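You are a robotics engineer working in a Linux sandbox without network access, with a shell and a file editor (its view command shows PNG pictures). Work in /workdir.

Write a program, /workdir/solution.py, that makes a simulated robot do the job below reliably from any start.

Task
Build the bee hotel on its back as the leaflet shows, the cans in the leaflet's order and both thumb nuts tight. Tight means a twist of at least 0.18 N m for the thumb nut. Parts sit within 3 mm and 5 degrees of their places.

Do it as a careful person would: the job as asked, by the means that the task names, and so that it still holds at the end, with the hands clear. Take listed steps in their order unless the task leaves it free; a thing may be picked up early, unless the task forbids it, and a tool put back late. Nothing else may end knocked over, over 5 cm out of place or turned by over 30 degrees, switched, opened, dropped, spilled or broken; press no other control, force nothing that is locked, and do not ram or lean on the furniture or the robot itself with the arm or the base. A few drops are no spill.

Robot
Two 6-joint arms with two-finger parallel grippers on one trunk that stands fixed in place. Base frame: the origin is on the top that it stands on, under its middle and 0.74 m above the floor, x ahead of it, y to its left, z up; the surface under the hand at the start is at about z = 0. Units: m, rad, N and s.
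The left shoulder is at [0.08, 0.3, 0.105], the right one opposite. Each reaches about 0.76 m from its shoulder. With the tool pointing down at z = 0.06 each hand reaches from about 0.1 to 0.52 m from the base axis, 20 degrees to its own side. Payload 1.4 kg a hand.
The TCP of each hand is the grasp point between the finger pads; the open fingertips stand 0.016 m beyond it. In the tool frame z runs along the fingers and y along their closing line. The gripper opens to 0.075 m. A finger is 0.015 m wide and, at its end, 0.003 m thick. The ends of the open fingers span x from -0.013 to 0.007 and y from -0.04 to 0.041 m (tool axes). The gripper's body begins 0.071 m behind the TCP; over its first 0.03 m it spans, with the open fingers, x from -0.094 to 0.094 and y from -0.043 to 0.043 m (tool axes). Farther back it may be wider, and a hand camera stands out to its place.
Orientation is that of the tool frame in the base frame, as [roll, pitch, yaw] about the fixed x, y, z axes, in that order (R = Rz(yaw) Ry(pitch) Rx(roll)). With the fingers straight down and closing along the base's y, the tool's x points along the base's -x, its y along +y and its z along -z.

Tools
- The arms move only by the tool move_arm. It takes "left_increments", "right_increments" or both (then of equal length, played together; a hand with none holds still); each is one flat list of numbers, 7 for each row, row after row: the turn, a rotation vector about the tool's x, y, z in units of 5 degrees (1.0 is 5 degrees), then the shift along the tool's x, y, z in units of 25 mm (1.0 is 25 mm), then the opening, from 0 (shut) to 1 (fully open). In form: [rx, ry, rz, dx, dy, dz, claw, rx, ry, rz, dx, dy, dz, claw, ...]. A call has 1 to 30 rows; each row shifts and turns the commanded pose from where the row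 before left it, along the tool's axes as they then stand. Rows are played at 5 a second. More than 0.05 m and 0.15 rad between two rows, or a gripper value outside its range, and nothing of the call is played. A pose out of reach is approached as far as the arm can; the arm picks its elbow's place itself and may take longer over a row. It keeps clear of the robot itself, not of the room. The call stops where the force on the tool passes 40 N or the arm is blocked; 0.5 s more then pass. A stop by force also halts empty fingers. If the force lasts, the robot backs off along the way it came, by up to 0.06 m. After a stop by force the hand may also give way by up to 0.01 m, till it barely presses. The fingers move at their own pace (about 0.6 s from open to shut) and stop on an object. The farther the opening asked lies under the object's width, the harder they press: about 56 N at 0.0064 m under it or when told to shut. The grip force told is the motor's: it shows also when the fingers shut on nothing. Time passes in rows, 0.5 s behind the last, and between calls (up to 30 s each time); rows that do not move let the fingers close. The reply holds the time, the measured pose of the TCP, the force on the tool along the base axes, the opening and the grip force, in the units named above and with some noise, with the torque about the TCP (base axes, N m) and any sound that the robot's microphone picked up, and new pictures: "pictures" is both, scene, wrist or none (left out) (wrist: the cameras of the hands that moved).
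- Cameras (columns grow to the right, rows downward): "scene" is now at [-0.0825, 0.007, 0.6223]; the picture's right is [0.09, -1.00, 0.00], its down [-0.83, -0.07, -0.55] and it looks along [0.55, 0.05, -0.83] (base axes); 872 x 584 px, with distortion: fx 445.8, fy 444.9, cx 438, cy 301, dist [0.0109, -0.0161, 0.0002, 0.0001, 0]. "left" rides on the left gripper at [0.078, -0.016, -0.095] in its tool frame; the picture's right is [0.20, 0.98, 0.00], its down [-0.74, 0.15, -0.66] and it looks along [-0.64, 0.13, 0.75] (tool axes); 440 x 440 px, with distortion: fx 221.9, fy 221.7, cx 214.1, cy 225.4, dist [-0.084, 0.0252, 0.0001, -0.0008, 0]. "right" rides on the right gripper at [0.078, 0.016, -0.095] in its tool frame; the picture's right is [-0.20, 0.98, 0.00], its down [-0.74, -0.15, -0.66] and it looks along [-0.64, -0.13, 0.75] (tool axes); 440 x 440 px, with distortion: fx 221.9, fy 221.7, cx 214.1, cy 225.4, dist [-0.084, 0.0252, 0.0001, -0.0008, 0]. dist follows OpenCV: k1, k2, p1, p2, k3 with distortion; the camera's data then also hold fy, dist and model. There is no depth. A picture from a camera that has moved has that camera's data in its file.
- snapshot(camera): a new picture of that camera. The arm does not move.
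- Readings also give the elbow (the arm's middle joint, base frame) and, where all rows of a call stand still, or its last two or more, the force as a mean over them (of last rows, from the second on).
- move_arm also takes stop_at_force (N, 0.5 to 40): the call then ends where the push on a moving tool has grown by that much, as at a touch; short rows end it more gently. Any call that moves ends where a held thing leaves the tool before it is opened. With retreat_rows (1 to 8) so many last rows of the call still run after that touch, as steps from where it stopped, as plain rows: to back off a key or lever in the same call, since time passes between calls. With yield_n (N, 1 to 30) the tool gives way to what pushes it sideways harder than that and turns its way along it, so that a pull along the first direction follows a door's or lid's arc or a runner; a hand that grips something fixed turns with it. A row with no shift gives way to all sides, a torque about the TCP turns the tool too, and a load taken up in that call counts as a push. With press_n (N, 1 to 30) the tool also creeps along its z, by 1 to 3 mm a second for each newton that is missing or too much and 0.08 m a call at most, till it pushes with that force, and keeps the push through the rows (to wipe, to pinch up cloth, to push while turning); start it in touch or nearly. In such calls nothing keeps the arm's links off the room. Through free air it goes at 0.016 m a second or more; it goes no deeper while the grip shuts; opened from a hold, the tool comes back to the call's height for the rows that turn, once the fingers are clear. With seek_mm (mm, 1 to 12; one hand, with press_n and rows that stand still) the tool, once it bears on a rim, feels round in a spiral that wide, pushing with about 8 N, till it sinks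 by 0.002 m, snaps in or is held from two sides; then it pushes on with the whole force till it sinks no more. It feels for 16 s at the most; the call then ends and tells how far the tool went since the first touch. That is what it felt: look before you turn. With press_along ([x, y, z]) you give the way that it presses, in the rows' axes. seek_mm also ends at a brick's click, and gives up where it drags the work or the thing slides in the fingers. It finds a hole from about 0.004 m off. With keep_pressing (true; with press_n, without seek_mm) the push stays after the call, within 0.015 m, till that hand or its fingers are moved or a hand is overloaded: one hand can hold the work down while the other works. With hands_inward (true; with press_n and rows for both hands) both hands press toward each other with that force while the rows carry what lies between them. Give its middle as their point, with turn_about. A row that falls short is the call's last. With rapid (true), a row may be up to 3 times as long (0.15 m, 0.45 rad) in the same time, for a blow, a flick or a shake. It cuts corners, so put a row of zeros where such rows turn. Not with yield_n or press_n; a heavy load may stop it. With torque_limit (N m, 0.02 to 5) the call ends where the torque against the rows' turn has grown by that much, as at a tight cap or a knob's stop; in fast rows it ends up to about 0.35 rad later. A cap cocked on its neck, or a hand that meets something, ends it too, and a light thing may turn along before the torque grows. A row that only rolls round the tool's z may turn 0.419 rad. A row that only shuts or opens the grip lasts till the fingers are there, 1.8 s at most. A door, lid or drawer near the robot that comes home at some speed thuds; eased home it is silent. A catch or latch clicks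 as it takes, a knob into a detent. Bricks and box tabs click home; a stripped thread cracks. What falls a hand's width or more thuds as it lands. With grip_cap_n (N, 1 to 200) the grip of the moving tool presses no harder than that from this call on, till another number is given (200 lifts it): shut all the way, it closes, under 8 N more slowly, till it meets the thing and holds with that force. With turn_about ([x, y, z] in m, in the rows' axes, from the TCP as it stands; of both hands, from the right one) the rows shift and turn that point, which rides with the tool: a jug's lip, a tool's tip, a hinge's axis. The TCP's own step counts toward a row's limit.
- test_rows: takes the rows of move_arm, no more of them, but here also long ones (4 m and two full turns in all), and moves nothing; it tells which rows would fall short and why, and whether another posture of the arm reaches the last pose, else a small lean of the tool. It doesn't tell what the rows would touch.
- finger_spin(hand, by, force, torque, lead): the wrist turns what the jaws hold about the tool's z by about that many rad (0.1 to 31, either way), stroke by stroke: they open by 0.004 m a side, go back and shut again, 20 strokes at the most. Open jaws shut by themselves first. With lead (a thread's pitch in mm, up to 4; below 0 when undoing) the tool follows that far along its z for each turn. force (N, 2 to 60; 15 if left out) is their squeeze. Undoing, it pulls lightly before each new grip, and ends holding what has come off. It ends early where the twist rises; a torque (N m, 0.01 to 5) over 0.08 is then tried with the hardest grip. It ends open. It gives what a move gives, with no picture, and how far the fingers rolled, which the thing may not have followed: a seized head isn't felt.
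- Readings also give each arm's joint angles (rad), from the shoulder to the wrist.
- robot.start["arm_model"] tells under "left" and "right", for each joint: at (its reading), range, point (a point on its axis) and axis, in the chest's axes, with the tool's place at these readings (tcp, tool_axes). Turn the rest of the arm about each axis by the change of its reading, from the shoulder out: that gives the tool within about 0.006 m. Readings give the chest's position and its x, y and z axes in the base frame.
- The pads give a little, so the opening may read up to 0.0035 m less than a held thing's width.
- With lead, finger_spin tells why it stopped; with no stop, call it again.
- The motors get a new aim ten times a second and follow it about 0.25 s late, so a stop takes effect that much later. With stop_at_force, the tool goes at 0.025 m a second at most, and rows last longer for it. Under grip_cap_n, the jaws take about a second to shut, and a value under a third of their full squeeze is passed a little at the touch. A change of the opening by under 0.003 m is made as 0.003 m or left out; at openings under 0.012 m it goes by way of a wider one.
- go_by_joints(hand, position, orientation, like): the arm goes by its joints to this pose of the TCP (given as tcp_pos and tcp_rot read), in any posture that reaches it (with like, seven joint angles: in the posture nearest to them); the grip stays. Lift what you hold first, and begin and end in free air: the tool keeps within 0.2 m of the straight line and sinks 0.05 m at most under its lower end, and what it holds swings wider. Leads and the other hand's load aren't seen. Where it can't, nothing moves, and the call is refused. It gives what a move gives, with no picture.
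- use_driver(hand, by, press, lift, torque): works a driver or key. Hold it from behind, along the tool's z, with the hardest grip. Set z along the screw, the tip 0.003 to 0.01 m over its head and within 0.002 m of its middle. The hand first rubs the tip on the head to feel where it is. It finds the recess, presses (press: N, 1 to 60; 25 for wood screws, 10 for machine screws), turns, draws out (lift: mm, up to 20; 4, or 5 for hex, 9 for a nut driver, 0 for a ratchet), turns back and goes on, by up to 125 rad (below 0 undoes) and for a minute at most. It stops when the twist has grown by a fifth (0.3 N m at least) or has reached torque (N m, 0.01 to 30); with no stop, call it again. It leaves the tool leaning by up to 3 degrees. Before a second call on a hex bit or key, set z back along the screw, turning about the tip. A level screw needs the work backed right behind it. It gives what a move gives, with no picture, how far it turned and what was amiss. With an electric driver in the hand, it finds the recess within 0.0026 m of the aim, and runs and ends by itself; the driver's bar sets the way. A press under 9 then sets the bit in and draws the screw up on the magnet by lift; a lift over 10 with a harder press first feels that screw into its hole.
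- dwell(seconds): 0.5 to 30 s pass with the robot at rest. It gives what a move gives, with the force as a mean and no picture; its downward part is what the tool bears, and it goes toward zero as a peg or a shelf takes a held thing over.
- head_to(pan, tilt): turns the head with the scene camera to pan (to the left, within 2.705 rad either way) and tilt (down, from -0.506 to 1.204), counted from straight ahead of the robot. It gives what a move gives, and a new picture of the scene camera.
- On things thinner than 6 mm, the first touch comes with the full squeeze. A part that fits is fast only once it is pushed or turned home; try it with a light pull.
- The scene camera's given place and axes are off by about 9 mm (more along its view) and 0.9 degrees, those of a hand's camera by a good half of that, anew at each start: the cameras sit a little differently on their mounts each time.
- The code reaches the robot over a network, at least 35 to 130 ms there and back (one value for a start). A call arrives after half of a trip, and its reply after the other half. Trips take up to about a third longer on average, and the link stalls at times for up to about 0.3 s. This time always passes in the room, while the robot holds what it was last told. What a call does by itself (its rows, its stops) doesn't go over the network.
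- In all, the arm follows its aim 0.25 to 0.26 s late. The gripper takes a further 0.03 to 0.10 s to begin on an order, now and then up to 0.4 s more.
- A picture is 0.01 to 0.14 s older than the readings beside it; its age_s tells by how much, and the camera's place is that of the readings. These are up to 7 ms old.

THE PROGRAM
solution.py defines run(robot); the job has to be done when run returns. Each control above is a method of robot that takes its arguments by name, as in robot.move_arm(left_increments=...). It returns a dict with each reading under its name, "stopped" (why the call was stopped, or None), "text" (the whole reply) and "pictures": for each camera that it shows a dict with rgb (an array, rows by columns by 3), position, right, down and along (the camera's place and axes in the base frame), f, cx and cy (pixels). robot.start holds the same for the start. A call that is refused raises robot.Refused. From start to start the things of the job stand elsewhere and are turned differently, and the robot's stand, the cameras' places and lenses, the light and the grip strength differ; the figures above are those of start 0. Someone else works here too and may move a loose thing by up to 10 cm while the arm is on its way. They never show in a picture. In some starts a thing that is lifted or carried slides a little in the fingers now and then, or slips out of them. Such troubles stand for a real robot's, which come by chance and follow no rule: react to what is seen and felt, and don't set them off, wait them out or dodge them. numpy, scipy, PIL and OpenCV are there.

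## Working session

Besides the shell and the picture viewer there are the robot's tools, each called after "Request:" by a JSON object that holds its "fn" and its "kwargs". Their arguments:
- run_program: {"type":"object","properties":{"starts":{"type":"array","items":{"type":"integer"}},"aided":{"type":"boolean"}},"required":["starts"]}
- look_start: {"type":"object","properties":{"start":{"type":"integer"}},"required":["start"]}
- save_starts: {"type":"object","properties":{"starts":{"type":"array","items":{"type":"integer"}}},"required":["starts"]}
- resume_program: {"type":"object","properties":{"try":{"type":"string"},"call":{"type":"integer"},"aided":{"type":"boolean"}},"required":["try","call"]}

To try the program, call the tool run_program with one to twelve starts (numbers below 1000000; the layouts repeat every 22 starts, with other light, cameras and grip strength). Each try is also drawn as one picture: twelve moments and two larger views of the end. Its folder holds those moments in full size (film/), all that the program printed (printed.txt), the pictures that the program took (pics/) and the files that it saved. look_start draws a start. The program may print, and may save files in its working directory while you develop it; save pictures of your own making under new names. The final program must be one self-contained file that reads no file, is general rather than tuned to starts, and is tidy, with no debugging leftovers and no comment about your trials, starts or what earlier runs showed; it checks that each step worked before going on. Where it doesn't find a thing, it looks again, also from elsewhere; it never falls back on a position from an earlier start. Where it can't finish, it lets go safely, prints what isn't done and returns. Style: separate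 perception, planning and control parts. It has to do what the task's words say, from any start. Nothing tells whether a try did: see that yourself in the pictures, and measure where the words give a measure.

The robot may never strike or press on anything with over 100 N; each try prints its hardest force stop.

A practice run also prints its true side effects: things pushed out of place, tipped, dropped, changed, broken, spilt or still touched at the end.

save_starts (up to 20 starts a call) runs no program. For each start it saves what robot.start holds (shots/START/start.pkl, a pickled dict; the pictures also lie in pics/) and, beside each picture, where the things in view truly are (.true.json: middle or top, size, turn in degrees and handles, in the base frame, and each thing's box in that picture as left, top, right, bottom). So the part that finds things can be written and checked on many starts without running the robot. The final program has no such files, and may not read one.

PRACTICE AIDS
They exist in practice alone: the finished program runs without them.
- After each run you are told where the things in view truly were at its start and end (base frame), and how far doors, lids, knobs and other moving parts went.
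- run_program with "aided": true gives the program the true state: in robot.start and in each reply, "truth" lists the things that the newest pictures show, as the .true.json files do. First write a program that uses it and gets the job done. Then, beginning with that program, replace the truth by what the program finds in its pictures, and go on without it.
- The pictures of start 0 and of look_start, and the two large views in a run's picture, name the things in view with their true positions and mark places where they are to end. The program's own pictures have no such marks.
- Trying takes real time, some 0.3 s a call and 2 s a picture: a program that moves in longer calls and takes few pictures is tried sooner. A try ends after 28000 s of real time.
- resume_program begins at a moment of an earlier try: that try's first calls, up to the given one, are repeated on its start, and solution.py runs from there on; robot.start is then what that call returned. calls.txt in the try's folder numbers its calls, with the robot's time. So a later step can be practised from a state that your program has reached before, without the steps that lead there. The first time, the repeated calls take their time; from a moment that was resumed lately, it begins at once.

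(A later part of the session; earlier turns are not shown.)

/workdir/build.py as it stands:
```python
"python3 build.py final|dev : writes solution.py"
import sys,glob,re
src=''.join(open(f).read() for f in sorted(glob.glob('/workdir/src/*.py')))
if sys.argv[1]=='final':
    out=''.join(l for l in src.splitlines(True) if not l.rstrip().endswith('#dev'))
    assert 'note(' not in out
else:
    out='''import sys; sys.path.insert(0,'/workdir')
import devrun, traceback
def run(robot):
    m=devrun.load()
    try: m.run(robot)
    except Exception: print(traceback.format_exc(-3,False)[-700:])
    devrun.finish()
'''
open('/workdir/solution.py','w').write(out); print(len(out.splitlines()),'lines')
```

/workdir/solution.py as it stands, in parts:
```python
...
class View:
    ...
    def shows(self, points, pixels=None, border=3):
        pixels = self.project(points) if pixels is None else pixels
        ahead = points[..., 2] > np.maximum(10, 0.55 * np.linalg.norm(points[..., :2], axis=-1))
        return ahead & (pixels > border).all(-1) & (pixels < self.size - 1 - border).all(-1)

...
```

```bash
cd /workdir && cp -r src bak/src_ctx15a && cat > tmp/e9.py <<'EOF'
p='/workdir/src/a_geometry.py'
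s=open(p).read()
doc='''"""Builds the bee hotel on its back as its leaflet shows.

Perception fits edge models of the parts to the pictures of all three cameras, and learns the errors of the
cameras and of the arms' readings along the way. Planning chooses grips, postures and ways through the air.
Control moves the hands by what they see and feel. The job, at the end, takes the leaflet's steps in their
order and checks each before it goes on.
"""
'''
if not s.startswith('"""'):
    open(p,'w').write(doc+s)
EOF
python3 tmp/e9.py && python3 build.py final && python3 -m pyflakes solution.py 2>&1 | head; python3 -c "import solution" && cat src/k_job.py
```

```text
2958 lines
python3.13: No module named pyflakes


# ======================================================================================
# The job
# ======================================================================================

class Job:
    PATIENCE = 30           # attempts in a row that may bring the work no further
    CAN_TOLERANCE = 2.1     # mm, which leaves room for the error of the estimate

    def __init__(self, robot):
        self.hands = Hands(robot)
        self.world, self.link, self.planner = self.hands.world, self.hands.link, self.hands.planner
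        self.first_views = self.world.take(robot.start)
        self.colours, self.steps, self.move, self.least_merit = None, [], None, 0.05

    def study(self, view, merit):
        """Refines the known things from a view, and adds the ones that it shows for the first time."""
        world = self.world
        if view.camera != "scene":
            world.see_fingers(view)
        world.see_all(view)
        world.discover(view, merit)
        if world.one(LEAFLET) and not self.colours:
            self.colours = world.can_order(view)

    def look_round(self):
        """Goes over the table with the hands' cameras for as long as something is missing."""
        for reach, headings in ((370, (0, 30, 60)), (250, (-40, 10, 55, 95)), (150, (-70, 0, 70))):
            for hand, side in zip(HANDS, (1, -1)):
                for heading in np.array(headings) * side * DEG:
                    point = apply(level_pose(*self.world.tools[hand].linkage.base, heading), (reach, 0, 40))
                    if self.world.missing() and self.hands.visit(hand, point):
                        self.study(self.link.picture(hand), self.least_merit)
                        self.study(self.link.picture("scene"), 0.0)
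        if self.world.missing():
            self.least_merit = max(self.least_merit - 0.1, -0.15)

    def look_over(self):
        """Studies the table with the head camera, the arms out of its way."""
        for hand in HANDS:
            self.hands.park(hand)
        for pan, merit in ((0.45, 0.1), (-0.45, 0.1), (0.15, 0.0)):
            self.study(self.link.turn_head(pan, 1.0), merit)

    def read_leaflet(self):
        """If no view so far has shown the order of the cans, looks at the leaflet's drawings from close by."""
        leaflet = self.world.one(LEAFLET)
        for drawing, hand, roll in itertools.product(CAN_DRAWINGS, HANDS, (0.0, 0.9, -0.9)):
            if self.colours or not leaflet:
                return
            if self.hands.visit(hand, apply(leaflet.pose(), on_leaflet(drawing[::2])), roll):
                self.study(self.link.picture(hand), 0.05)
                self.study(self.link.picture("scene"), 0.0)

    def survey(self):
        """Finds the things, reads the leaflet, and learns from the frame how the cameras and joints are off."""
        world = self.world
        for hand in HANDS:
            world.see_fingers(self.first_views[hand])
        world.discover(self.first_views["scene"], 0.15)
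        self.look_over()
        if not world.one(FRAME):
            self.look_round()
        for hand, roll in itertools.product(HANDS[::-1], (0.0, -0.9, 0.9)):
            if world.one(FRAME) and self.hands.visit(hand, apply(world.one(FRAME).pose(), (-20, 0, 40)), roll):
                self.study(self.link.picture(hand), 0.05)
        for again in range(3):
            if again and (world.missing() or not self.colours):
                self.look_over()
            self.look_round()
            self.read_leaflet()
        note("survey", self.colours, [kind.name for kind in world.missing()])  #dev

    def lay_out_steps(self):
        """The leaflet's steps: each kind of part with its seats."""
        frame, block, roof = (self.world.one(kind) for kind in (FRAME, BLOCK, ROOF))
        if not (frame and block and roof and self.colours):
            raise Stuck("the frame, the cane block, the roof or the leaflet's order of the cans is not to be seen")

        def in_frame(x, y, floor=FLOOR, rim=WALL):
            return Seat(frame, level_pose(x, y, floor), rim - floor)

        def in_block(x, y):
            return Seat(block, level_pose(x, y, BLOCK.height - BLOCK_HOLE_DEPTH), BLOCK_HOLE_DEPTH)

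        print(f"The leaflet's cans, from left to right: {', '.join(self.colours)}.")
        self.steps = [
            (DIVIDER, [in_frame(x, 0) for x in SLOTS]),
            (BLOCK, [in_frame(*BLOCK_SPOT)]),
            (CANE, [in_block(*hole) for hole in BLOCK_HOLES]),
            *((CANS[colour], [in_frame(*spot)]) for colour, spot in zip(self.colours, CAN_SPOTS)),
            (CORK, [in_frame(*hole, POCKET, SHELF) for hole in CORK_HOLES]),
            (LOG, [in_frame(*LOG_HOLE, POCKET, SHELF)]),
            (ROOF, [in_frame(STUDS[0][0], 0, WALL, STUD_TOP)]),
            (NUT, [Seat(roof, level_pose(0, y, ROOF_THICKNESS + THREAD), THREAD_MOUTH) for _, y in STUDS])]

    def loose(self, kind):
        return [part for part in self.world.all_of(kind) if not part.fitted]

    def examine(self, part):
        """Looks from several sides at the place where a part has gone or seems to be. Only these views can tell."""
        searches = []
        for hand, roll in itertools.product(HANDS, (-0.9, 0.9)):
            if self.hands.visit(hand, (*part.pose()[:2, 3], 70), roll):
                view = self.link.picture(hand)
                self.world.see_all(view)
                searches.append(self.world.search_in(view, [part], ahead=2))
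        for hand in HANDS:
            self.hands.park(hand)
        searches.append(self.world.search_in(self.link.picture("scene"), [part], ahead=2))
        self.world.trace([search for search in searches if search], part, min(self.least_merit, -0.05))

    def search_by(self, way):
        """Searches the table in some way, and examines each lost part that seems to turn up."""
        gone = {part: part.pose() for part in self.world.lost}
        way()
        for part, pose in gone.items():
            if part in self.world.things:
                self.examine(part)
            if part in self.world.lost:
                part.local = pose

    def search(self):
        """Looks for what is missing: from afar, where it has gone, and all over the table."""
        self.search_by(self.look_over)
        for part in list(self.world.lost):
            self.examine(part)
        self.search_by(self.look_round)
        if self.world.missing():
            self.world.mirages.clear()

    def draw_out(self, part):
        """Rakes a loose part that is hard to grip to a freer place, if it can, and finds it there."""
        if not part.parent and (plan := self.planner.rake_for(part)):
            self.hands.rake(part, *plan)
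            self.examine(part)
            raise Setback(f"the {part.kind.name} had to be drawn out first")

    def fetch(self, kind, seats):
        """Picks up a part for one of the seats."""
        note("checkpoint", self)  #dev
        self.move = None
        self.hands.glance()
        if self.world.lost or not self.loose(kind):
            self.search()
        if self.world.lost or not self.loose(kind):
            raise Setback(f"a {(self.world.lost[0].kind.upright if self.world.lost else kind).name} is not to be found")
        parts = [part for part in self.loose(kind) if part.kind.righted][:1] or self.loose(kind)
        move = self.planner.next_move(parts, seats)
        if move.cost > self.planner.DEAR:
            self.draw_out(move.part)
        if move.cost == np.inf:
            raise Setback(f"no hand can bring the {kind.name} to its place")
        self.move = move
        note("plan", move.part.kind.name, move.hand, move.cost, "cramped" if move.makeshift else "direct" if move.seat.owner else "relay")  #dev
        self.hands.pick(move)

    def bring(self, kind, seats):
        """Takes a part to its seat, or to a stop on the table if it has to be righted or needs another grip."""
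        if not self.hands.holder():
            self.fetch(kind, seats)
        move = self.move
        if move.part.kind.righted and move.seat.owner:
            self.world.count_as_righted(move.part)
            move.seat = self.planner.stop_for(move.hand, move.seat)
        seat, failures = move.seat, sum(failed is move for failed in self.planner.failed)
        if move.makeshift or failures > 1 or self.planner.turn_at(Room(self.world), move.hand, seat)[1] == np.inf:
            seat = self.planner.stop_for(move.hand, seat if seat.owner else seats[0])
        (Threading if kind.twist and seat.owner else Placing)(self.hands, move.hand, seat).run()

    def check_cans(self, seats):
        """A can may shift as it is let go, or as the next goes in: those that stand off count as loose again."""
        cans = [seat.part for seat in seats]
        for can in cans:
            self.world.belief.loosen(can.span, spread(0.01, (2, 2, 0.01)))
        middle = cans[1].top()
        options = itertools.product(HANDS if middle[1] > 0 else HANDS[::-1], (0.7, -0.7))
        visitors = (hand for hand, roll in options if self.hands.visit(hand, middle, roll, steep=True))
        for hand in itertools.islice(visitors, 2):
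            self.hands.look(hand, [seats[0].owner, *cans])
        note("cans", *[seat.offset() for seat in seats])  #dev
        for seat in seats:
            if seat.offset() > self.CAN_TOLERANCE and seat.tries < 3:
                seat.part.fitted, seat.tries = False, seat.tries + 1

    def seats(self):
        return [seat for _, seats in self.steps for seat in seats]

    def advance(self):
        """Does the next thing that the leaflet asks for."""
        for kind, seats in self.steps:
            if empty := [seat for seat in seats if not seat.part]:
                self.bring(kind, empty)
                cans = [seats[0] for other, seats in self.steps if other.roomy]
                if kind.roomy and all(seat.part for seat in cans):
                    self.check_cans(cans)
                return
        note("checkpoint", self)  #dev
        self.move, seat = None, next(seat for seat in self.steps[-1][1] if not seat.tight)
        seat.tries += 1
        Screwing(self.hands, seat, (180 if seat.tries < 2 else 90 if seat.tries < 4 else 60) * DEG).run()

    def recover(self):
        """Gets the hands clear after a setback."""
        for hand, arm in self.hands.arms.items():
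            if arm.tool.pose()[2, 3] < 125:
                self.hands.rise(hand, 35, self.planner.way_out(arm.tool.pose(), 0))
            if not arm.tool.held and arm.opening < 1:
                arm.set_fingers(40)

    def build(self):
        """Works till all is done, or till too many attempts in a row have brought it no further."""
        furthest, attempts = 0, 0
        while self.left_to_do():
            done = sum(bool(seat.part) + seat.tight for seat in self.seats())
            furthest, attempts = (done, 1) if done > furthest else (furthest, attempts + 1)
            if attempts > self.PATIENCE:
                raise Stuck("the work does not get on")
            try:
                self.advance()
            except Setback as setback:
                note("SETBACK", str(setback))  #dev
                print(f"Trying again: {setback}.")
                self.planner.failed += [self.move] if self.move else []
                self.recover()
            for seat in self.seats():
                if seat.part and not seat.part.fitted:
                    seat.part, seat.turns = None, 0.0

    def withdraw(self):
        """Puts down what a hand still holds, and parks both arms."""
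        hand = self.hands.holder()
        for attempt in range(4):
            try:
                self.recover()
                if self.hands.holder() and attempt < 2:
                    Placing(self.hands, hand, self.planner.stop_for(hand, self.move.seat)).run()
                if self.hands.holder():
                    self.hands.lay_down(hand)
                for each in HANDS:
                    self.hands.park(each)
                return
            except (Setback, Stuck, self.link.robot.Refused) as trouble:
                print(f"While withdrawing: {trouble}.")

    def left_to_do(self):
        if not self.steps:
            return ["everything"]
        unplaced = [(kind, sum(not seat.part for seat in seats)) for kind, seats in self.steps]
        loose_nuts = sum(not seat.tight for seat in self.steps[-1][1])
        return ([f"{count} x {kind.name} to place" for kind, count in unplaced if count]
                + [f"{loose_nuts} x thumb nut to tighten"] * bool(loose_nuts))


def run(robot):
    job = Job(robot)
    try:
        job.survey()
        job.lay_out_steps()
        job.build()
    except (Stuck, Setback, robot.Refused) as trouble:
        print(f"Stopping: {trouble}.")
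    job.withdraw()
    left = job.left_to_do()
    print(f"Not done: {', '.join(left)}." if left else "The bee hotel is built, and both thumb nuts are tight.")
```

Request:
{"fn": "run_program", "kwargs": {"starts": [100,101,102,103]}}

```text
start 100: the program ran to its end; ended at 1135 s after 904 calls; force stops 2, the hardest at 40 N; side effects: none; picture: runs/052_start100/film.png
truly, at the start (base frame, m): bee hotel frame middle [0.349, 0.09, 0.039], turned -90.0 degrees; divider board middle [0.423, 0.355, 0.031], turned -95.0 degrees; divider board middle [0.474, 0.35, 0.031], turned -95.0 degrees; cane block middle [0.335, 0.336, 0.031], turned -84.0 degrees; bamboo cane middle [0.258, -0.059, 0.042], turned -87.0 degrees; bamboo cane middle [0.3, -0.057, 0.042], turned -87.0 degrees; bamboo cane middle [0.261, -0.103, 0.042], turned -87.0 degrees; bamboo cane middle [0.303, -0.101, 0.042], turned -87.0 degrees; bamboo cane middle [0.263, -0.147, 0.042], turned -87.0 degrees; bamboo cane middle [0.305, -0.145, 0.042], turned -87.0 degrees; bamboo cane middle [0.265, -0.191, 0.042], turned -87.0 degrees; bamboo cane middle [0.307, -0.189, 0.042], turned -87.0 degrees; nesting can middle [0.132, 0.046, 0.036], turned -75.0 degrees; nesting can middle [0.361, 0.482, 0.036], turned -21.0 degrees; nesting can middle [0.133, 0.203, 0.036], turned 13.0 degrees; drilled log middle [0.187, -0.14, 0.027], turned 22.0 degrees
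truly, at the end (base frame, m): bee hotel frame middle [0.275, 0.023, 0.043], turned -90.0 degrees; divider board middle [0.36, -0.18, 0.004], turned 125.0 degrees; divider board middle [0.127, -0.073, 0.004], turned 61.0 degrees; cane block middle [0.335, 0.336, 0.031], turned -84.0 degrees; bamboo cane middle [0.221, -0.101, 0.042], turned -79.0 degrees; bamboo cane middle [0.263, -0.1, 0.042], turned -79.0 degrees; bamboo cane middle [0.222, -0.144, 0.042], turned -90.0 degrees; bamboo cane middle [0.261, -0.142, 0.043], turned -101.0 degrees; bamboo cane middle [0.221, -0.188, 0.042], turned -96.0 degrees; bamboo cane middle [0.264, -0.189, 0.042], turned -82.0 degrees; bamboo cane middle [0.221, -0.232, 0.042], turned -90.0 degrees; bamboo cane middle [0.264, -0.233, 0.042], turned -90.0 degrees; nesting can middle [0.121, 0.043, 0.036], turned -81.0 degrees; nesting can middle [0.361, 0.482, 0.036], turned -21.0 degrees; nesting can middle [0.133, 0.203, 0.036], turned 13.0 degrees; drilled log middle [0.18, -0.141, 0.027], turned 19.0 degrees
The leaflet's cans, from left to right: blue, yellow, red.
Trying again: the divider has slipped out.
Trying again: the left hand was stopped: stopped (left hand): the force on the tool passed its limit at 40 N (the readings are from after the stop); the commanded pose is now the measured one.
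Trying again: the right hand was stopped: stopped (right hand): the force on the tool passed its limit at 40 N (the readings are from after the stop); the commanded pose is now the measured one.
Trying again: the divider cannot be lined up with its seat.
Trying again: the divider does not go in.
Trying again: the divider does not go in.
Trying again: the divider does not go in.
Trying again: the divider does not go in.
Trying again: the divider does not go in.
Trying again: the frame has moved.
Trying again: the divider has moved.
Trying again: the divider on its end has moved.
Trying again: the divider on its end does not go in with this grip.
Trying again: the left arm does not get there that way.
Trying again: the left arm does not get there that way.
Trying again: the left arm does not get there that way.
Trying again: the left arm does not get there that way.
Trying again: the left arm does not get there that way.
Trying again: the left arm does not get there that way.
Trying again: the left arm does not get there that way.
Trying again: the left arm does not get there that way.
Trying again: the left arm does not get there that way.
Trying again: the left arm does not get there that way.
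Trying again: the left arm does not get there that way.
Stopping: the work does not get on.
While withdrawing: the left arm does not get there that way.
While withdrawing: the left arm does not get there that way.
Not done: 2 x divider to place, 1 x block to place, 8 x cane to place, 1 x blue can to place, 1 x yellow can to place, 1 x red can to place, 2 x cork to place, 1 x log to place, 1 x roof to place, 2 x thumb nut to place, 2 x thumb nut to tighten.

start 101: the program ran to its end; ended at 3576 s after 1628 calls; force stops 0; side effects: none; picture: runs/052_start101/film.png
truly, at the start (base frame, m): bee hotel frame middle [0.381, -0.013, 0.039], turned -92.0 degrees; divider board middle [0.431, 0.205, 0.031], turned -76.0 degrees; divider board middle [0.481, 0.217, 0.031], turned -76.0 degrees; cane block middle [0.322, 0.198, 0.031], turned -93.0 degrees; bamboo cane middle [0.271, -0.178, 0.042], turned -97.0 degrees; bamboo cane middle [0.312, -0.184, 0.042], turned -97.0 degrees; bamboo cane middle [0.265, -0.222, 0.042], turned -97.0 degrees; bamboo cane middle [0.307, -0.227, 0.042], turned -97.0 degrees; bamboo cane middle [0.26, -0.266, 0.042], turned -97.0 degrees; bamboo cane middle [0.302, -0.271, 0.042], turned -97.0 degrees; bamboo cane middle [0.255, -0.31, 0.042], turned -97.0 degrees; bamboo cane middle [0.296, -0.315, 0.042], turned -97.0 degrees; nesting can middle [0.127, 0.208, 0.036], turned -143.0 degrees; nesting can middle [0.194, 0.324, 0.036], turned 142.0 degrees; nesting can middle [0.166, 0.11, 0.036], turned 18.0 degrees; drilled log middle [0.15, -0.424, 0.027], turned 88.0 degrees
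truly, at the end (base frame, m): bee hotel frame middle [0.381, -0.013, 0.039], turned -92.0 degrees; divider board middle [0.326, -0.011, 0.033], turned -92.0 degrees; cane block middle [0.359, -0.012, 0.041], turned -92.0 degrees; bamboo cane middle [0.342, -0.075, 0.068], turned -108.0 degrees; bamboo cane middle [0.373, 0.009, 0.068], turned -78.0 degrees; bamboo cane middle [0.347, 0.051, 0.068], turned -93.0 degrees; bamboo cane middle [0.345, -0.032, 0.068], turned -95.0 degrees; bamboo cane middle [0.345, 0.009, 0.068], turned -47.0 degrees; bamboo cane middle [0.374, 0.051, 0.068], turned -62.0 degrees; bamboo cane middle [0.371, -0.034, 0.068], turned -18.0 degrees; bamboo cane middle [0.37, -0.076, 0.068], turned -47.0 degrees; nesting can middle [0.298, 0.046, 0.046], turned 93.0 degrees; nesting can middle [0.295, -0.01, 0.046], turned 19.0 degrees; nesting can middle [0.292, -0.066, 0.046], turned -175.0 degrees; drilled log middle [0.15, -0.424, 0.027], turned 88.0 degrees; drilled cork middle [0.056, -0.01, 0.01], turned 176.0 degrees
The leaflet's cans, from left to right: blue, yellow, red.
Trying again: the red can has slipped out.
Trying again: the cork has moved.
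Trying again: a cork is not to be found.
Trying again: a cork is not to be found.
Trying again: a cork is not to be found.
Trying again: a cork is not to be found.
Trying again: a cork is not to be found.
Trying again: a cork is not to be found.
Trying again: a cork is not to be found.
Trying again: a cork is not to be found.
Trying again: a cork is not to be found.
Trying again: a cork is not to be found.
Trying again: a cork is not to be found.
Trying again: a cork is not to be found.
Trying again: a cork is not to be found.
Trying again: a cork is not to be found.
Trying again: a cork is not to be found.
Trying again: a cork is not to be found.
Trying again: a cork is not to be found.
Trying again: a cork is not to be found.
Trying again: a cork is not to be found.
Trying again: a cork is not to be found.
Trying again: a cork is not to be found.
Trying again: a cork is not to be found.
Trying again: a cork is not to be found.
Trying again: a cork is not to be found.
Trying again: a cork is not to be found.
Trying again: a cork is not to be found.
Trying again: a cork is not to be found.
Trying again: a cork is not to be found.
Trying again: a cork is not to be found.
Stopping: the work does not get on.
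Not done: 1 x cork to place, 1 x log to place, 1 x roof to place, 2 x thumb nut to place, 2 x thumb nut to tighten.

start 102: the program ran to its end; ended at 1149 s after 846 calls; force stops 0; side effects: none; picture: runs/052_start102/film.png
truly, at the start (base frame, m): bee hotel frame middle [0.38, 0.404, 0.039], turned -95.0 degrees; divider board middle [0.385, 0.627, 0.031], turned -95.0 degrees; divider board middle [0.437, 0.622, 0.031], turned -95.0 degrees; cane block middle [0.171, 0.603, 0.031], turned -66.0 degrees; bamboo cane middle [0.265, 0.218, 0.042], turned -69.0 degrees; bamboo cane middle [0.305, 0.233, 0.042], turned -69.0 degrees; bamboo cane middle [0.281, 0.177, 0.042], turned -69.0 degrees; bamboo cane middle [0.32, 0.192, 0.042], turned -69.0 degrees; bamboo cane middle [0.297, 0.136, 0.042], turned -69.0 degrees; bamboo cane middle [0.336, 0.151, 0.042], turned -69.0 degrees; bamboo cane middle [0.312, 0.095, 0.042], turned -69.0 degrees; bamboo cane middle [0.351, 0.11, 0.042], turned -69.0 degrees; nesting can middle [0.41, 0.818, 0.036], turned 25.0 degrees; nesting can middle [0.286, 0.614, 0.036], turned -105.0 degrees; drilled log middle [0.174, 0.132, 0.027], turned 59.0 degrees; drilled cork middle [0.101, 0.061, 0.023], turned -53.0 degrees
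truly, at the end (base frame, m): bee hotel frame middle [0.381, 0.404, 0.039], turned -95.0 degrees; divider board middle [0.393, 0.402, 0.033], turned -95.0 degrees; divider board middle [0.327, 0.408, 0.033], turned -95.0 degrees; cane block middle [0.359, 0.405, 0.041], turned -95.0 degrees; bamboo cane middle [0.374, 0.424, 0.068], turned -20.0 degrees; bamboo cane middle [0.34, 0.344, 0.068], turned -50.0 degrees; bamboo cane middle [0.343, 0.386, 0.068], turned -35.0 degrees; bamboo cane middle [0.377, 0.467, 0.068], turned -81.0 degrees; bamboo cane middle [0.347, 0.427, 0.068], turned -20.0 degrees; bamboo cane middle [0.37, 0.384, 0.068], turned -35.0 degrees; bamboo cane middle [0.351, 0.469, 0.068], turned -5.0 degrees; bamboo cane middle [0.366, 0.341, 0.068], turned -22.0 degrees; nesting can middle [0.3, 0.466, 0.046], turned 3.0 degrees; nesting can middle [0.295, 0.411, 0.046], turned -11.0 degrees; nesting can middle [0.29, 0.357, 0.046], turned -52.0 degrees; drilled log middle [0.427, 0.399, 0.053], turned 129.0 degrees
The leaflet's cans, from left to right: blue, yellow, red.
A thumb nut is tight: the wrist has felt 0.49 N m.
A thumb nut is tight: the wrist has felt 0.49 N m.
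The bee hotel is built, and both thumb nuts are tight.

start 103: the program ran to its end; ended at 1300 s after 953 calls; force stops 0; side effects: none; picture: runs/052_start103/film.png
truly, at the start (base frame, m): bee hotel frame middle [0.379, 0.211, 0.039], turned -96.0 degrees; divider board middle [0.446, 0.451, 0.031], turned -89.0 degrees; divider board middle [0.498, 0.452, 0.031], turned -89.0 degrees; cane block middle [0.322, 0.45, 0.031], turned -54.0 degrees; bamboo cane middle [0.266, 0.039, 0.042], turned -87.0 degrees; bamboo cane middle [0.308, 0.041, 0.042], turned -87.0 degrees; bamboo cane middle [0.268, -0.005, 0.042], turned -87.0 degrees; bamboo cane middle [0.31, -0.003, 0.042], turned -87.0 degrees; bamboo cane middle [0.271, -0.049, 0.042], turned -87.0 degrees; bamboo cane middle [0.313, -0.047, 0.042], turned -87.0 degrees; bamboo cane middle [0.274, -0.093, 0.042], turned -87.0 degrees; bamboo cane middle [0.316, -0.091, 0.042], turned -87.0 degrees; nesting can middle [0.148, 0.197, 0.036], turned 122.0 degrees; nesting can middle [0.328, 0.64, 0.036], turned -157.0 degrees; nesting can middle [0.077, 0.478, 0.036], turned -83.0 degrees; drilled log middle [0.229, -0.213, 0.027], turned -156.0 degrees
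truly, at the end (base frame, m): bee hotel frame middle [0.378, 0.21, 0.039], turned -97.0 degrees; divider board middle [0.324, 0.217, 0.033], turned 83.0 degrees; divider board middle [0.389, 0.209, 0.033], turned 83.0 degrees; cane block middle [0.356, 0.213, 0.041], turned -97.0 degrees; bamboo cane middle [0.361, 0.148, 0.068], turned -111.0 degrees; bamboo cane middle [0.349, 0.277, 0.068], turned -52.0 degrees; bamboo cane middle [0.339, 0.194, 0.068], turned -52.0 degrees; bamboo cane middle [0.334, 0.152, 0.068], turned -52.0 degrees; bamboo cane middle [0.376, 0.274, 0.068], turned -52.0 degrees; bamboo cane middle [0.344, 0.236, 0.068], turned -38.0 degrees; bamboo cane middle [0.366, 0.191, 0.068], turned -53.0 degrees; bamboo cane middle [0.371, 0.232, 0.068], turned -37.0 degrees; nesting can middle [0.298, 0.276, 0.046], turned -65.0 degrees; nesting can middle [0.293, 0.22, 0.046], turned -86.0 degrees; nesting can middle [0.286, 0.165, 0.046], turned 60.0 degrees; drilled log middle [0.424, 0.205, 0.053], turned -87.0 degrees
The leaflet's cans, from left to right: blue, yellow, red.
A thumb nut is tight: the wrist has felt 0.51 N m.
A thumb nut is tight: the wrist has felt 0.54 N m.
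The bee hotel is built, and both thumb nuts are tight.
```

View /workdir/runs/052_start100/film.png

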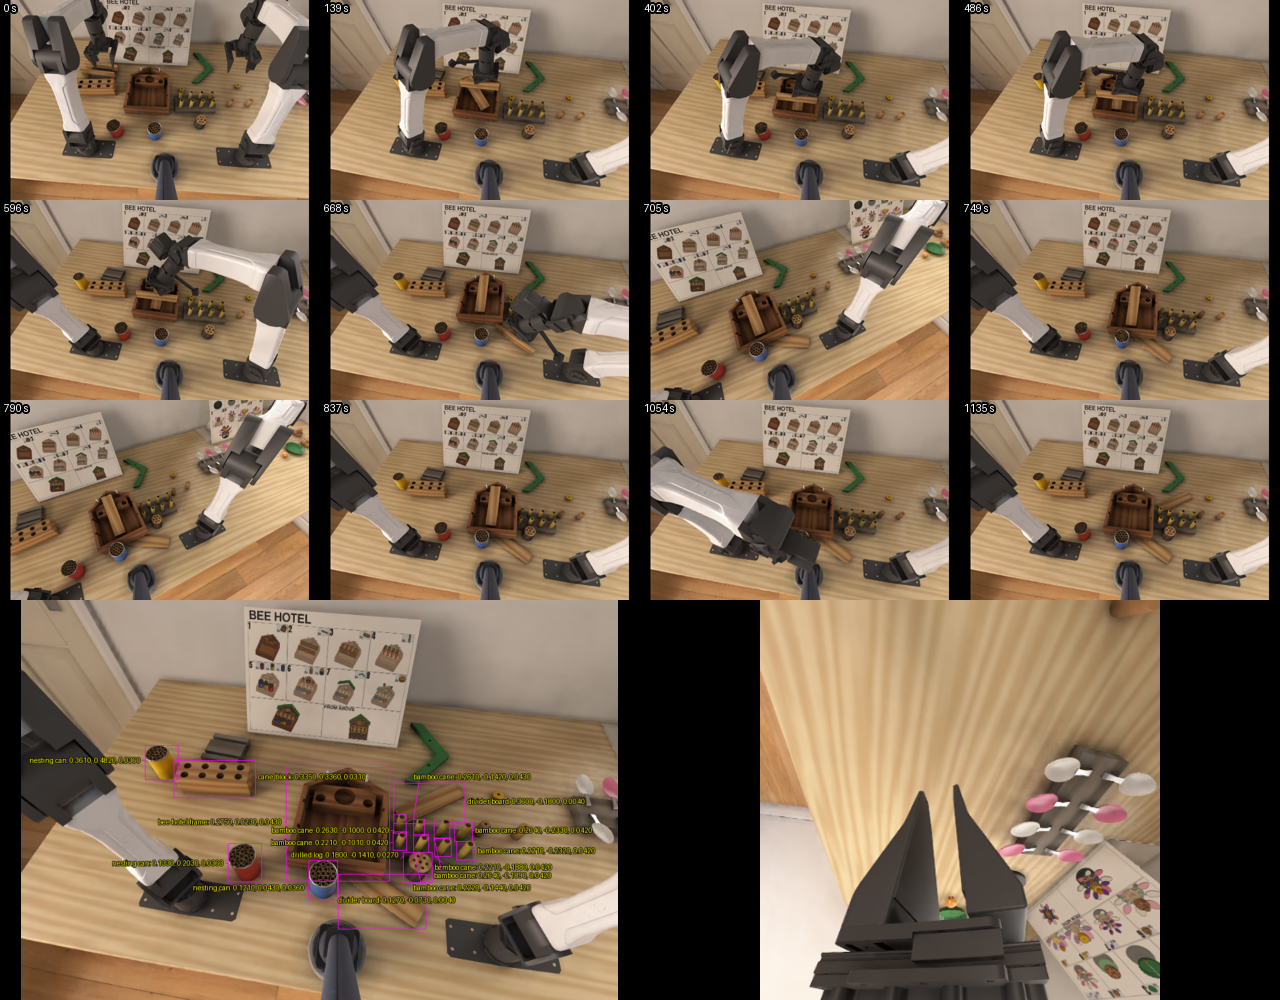

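```bash
cd /workdir && ls runs/052_start100 runs/052_start100/film && ls runs/052_start100/pics | wc -l && head -150 runs/052_start100/calls.txt | cut -c1-220
```

```text
runs/052_start100:
calls.txt
film
film.png
pics
printed.txt
solution.py

runs/052_start100/film:
00_0s.png
01_139s.png
02_402s.png
03_486s.png
04_596s.png
05_668s.png
06_705s.png
07_749s.png
08_790s.png
09_837s.png
10_1054s.png
11_1135s.png
546
1 9.5 s move_arm
2 13.9 s move_arm
3 15.2 s head_to
4 15.3 s snapshot
5 17.6 s head_to
6 17.8 s snapshot
7 19.5 s head_to
8 19.6 s snapshot
9 26.4 s move_arm
10 27.6 s move_arm
11 27.6 s snapshot
12 30.3 s move_arm
13 30.3 s snapshot
14 34.3 s move_arm
15 34.4 s snapshot
16 41.1 s move_arm
17 42.3 s move_arm
18 48.8 s move_arm
19 48.8 s snapshot
20 51.5 s move_arm
21 51.5 s snapshot
22 55.5 s move_arm
23 55.6 s snapshot
24 55.7 s snapshot
25 57.5 s move_arm
26 61.3 s move_arm
27 61.3 s snapshot
28 62.4 s go_by_joints
29 62.4 s snapshot
30 63.4 s move_arm
31 64.2 s go_by_joints
32 65.3 s move_arm
33 66.6 s move_arm
34 66.7 s snapshot
35 73.5 s move_arm
36 75.5 s move_arm
37 76.8 s move_arm
38 78.0 s move_arm
39 78.1 s snapshot
40 84.6 s move_arm
41 85.9 s head_to
42 86.1 s snapshot
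43 89.0 s head_to
44 89.1 s snapshot
45 91.6 s head_to
46 91.7 s snapshot
47 95.2 s move_arm
48 95.2 s snapshot
49 99.6 s move_arm
50 99.6 s snapshot
51 103.0 s move_arm
52 103.0 s snapshot
53 108.2 s move_arm
54 112.0 s move_arm
55 112.0 s snapshot
56 113.1 s go_by_joints
57 113.2 s snapshot
58 114.4 s move_arm
59 115.1 s go_by_joints
60 116.3 s move_arm
61 118.1 s move_arm
62 118.1 s snapshot
63 124.9 s move_arm
64 126.5 s move_arm
65 126.5 s snapshot
66 127.5 s go_by_joints
67 127.5 s snapshot
68 128.4 s go_by_joints
69 129.2 s go_by_joints
70 129.3 s snapshot
71 130.2 s go_by_joints
72 130.9 s go_by_joints
73 131.9 s move_arm
74 132.0 s snapshot
75 132.3 s snapshot
76 133.2 s go_by_joints
77 133.9 s go_by_joints
78 134.7 s go_by_joints
79 134.8 s snapshot
80 135.7 s go_by_joints
81 136.5 s go_by_joints
82 137.2 s go_by_joints
83 138.0 s go_by_joints
84 138.1 s snapshot
85 139.0 s go_by_joints
86 140.0 s move_arm
87 140.0 s snapshot
88 140.2 s snapshot
89 141.1 s go_by_joints
90 141.9 s go_by_joints
91 142.7 s go_by_joints
92 142.7 s snapshot
93 143.6 s go_by_joints
94 144.4 s go_by_joints
95 144.5 s snapshot
96 145.4 s go_by_joints
97 146.2 s go_by_joints
98 147.1 s move_arm
99 147.2 s snapshot
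100 147.4 s snapshot
101 148.3 s go_by_joints
102 149.3 s go_by_joints
103 150.1 s go_by_joints
104 150.1 s snapshot
105 151.0 s go_by_joints
106 151.8 s go_by_joints
107 152.5 s go_by_joints
108 153.3 s go_by_joints
109 153.4 s snapshot
110 154.3 s go_by_joints
111 155.3 s go_by_joints
112 156.7 s move_arm
113 162.0 s move_arm
114 162.1 s snapshot
115 162.9 s go_by_joints
116 163.0 s snapshot
117 163.8 s go_by_joints
118 164.6 s go_by_joints
119 165.3 s go_by_joints
120 166.1 s go_by_joints
121 166.9 s go_by_joints
122 168.1 s move_arm
123 169.2 s move_arm
124 169.3 s snapshot
125 169.5 s snapshot
126 176.8 s move_arm
127 180.0 s move_arm
128 181.4 s move_arm
129 188.0 s move_arm
130 190.2 s move_arm
131 190.2 s snapshot
132 191.2 s go_by_joints
133 191.3 s snapshot
134 192.4 s move_arm
135 193.2 s go_by_joints
136 194.3 s move_arm
137 195.3 s move_arm
138 195.3 s snapshot
139 200.1 s move_arm
140 200.2 s snapshot
141 201.1 s go_by_joints
142 201.1 s snapshot
143 202.0 s go_by_joints
144 202.8 s go_by_joints
145 203.6 s go_by_joints
146 204.4 s go_by_joints
147 204.4 s snapshot
148 205.3 s go_by_joints
149 206.1 s go_by_joints
150 206.9 s go_by_joints
```

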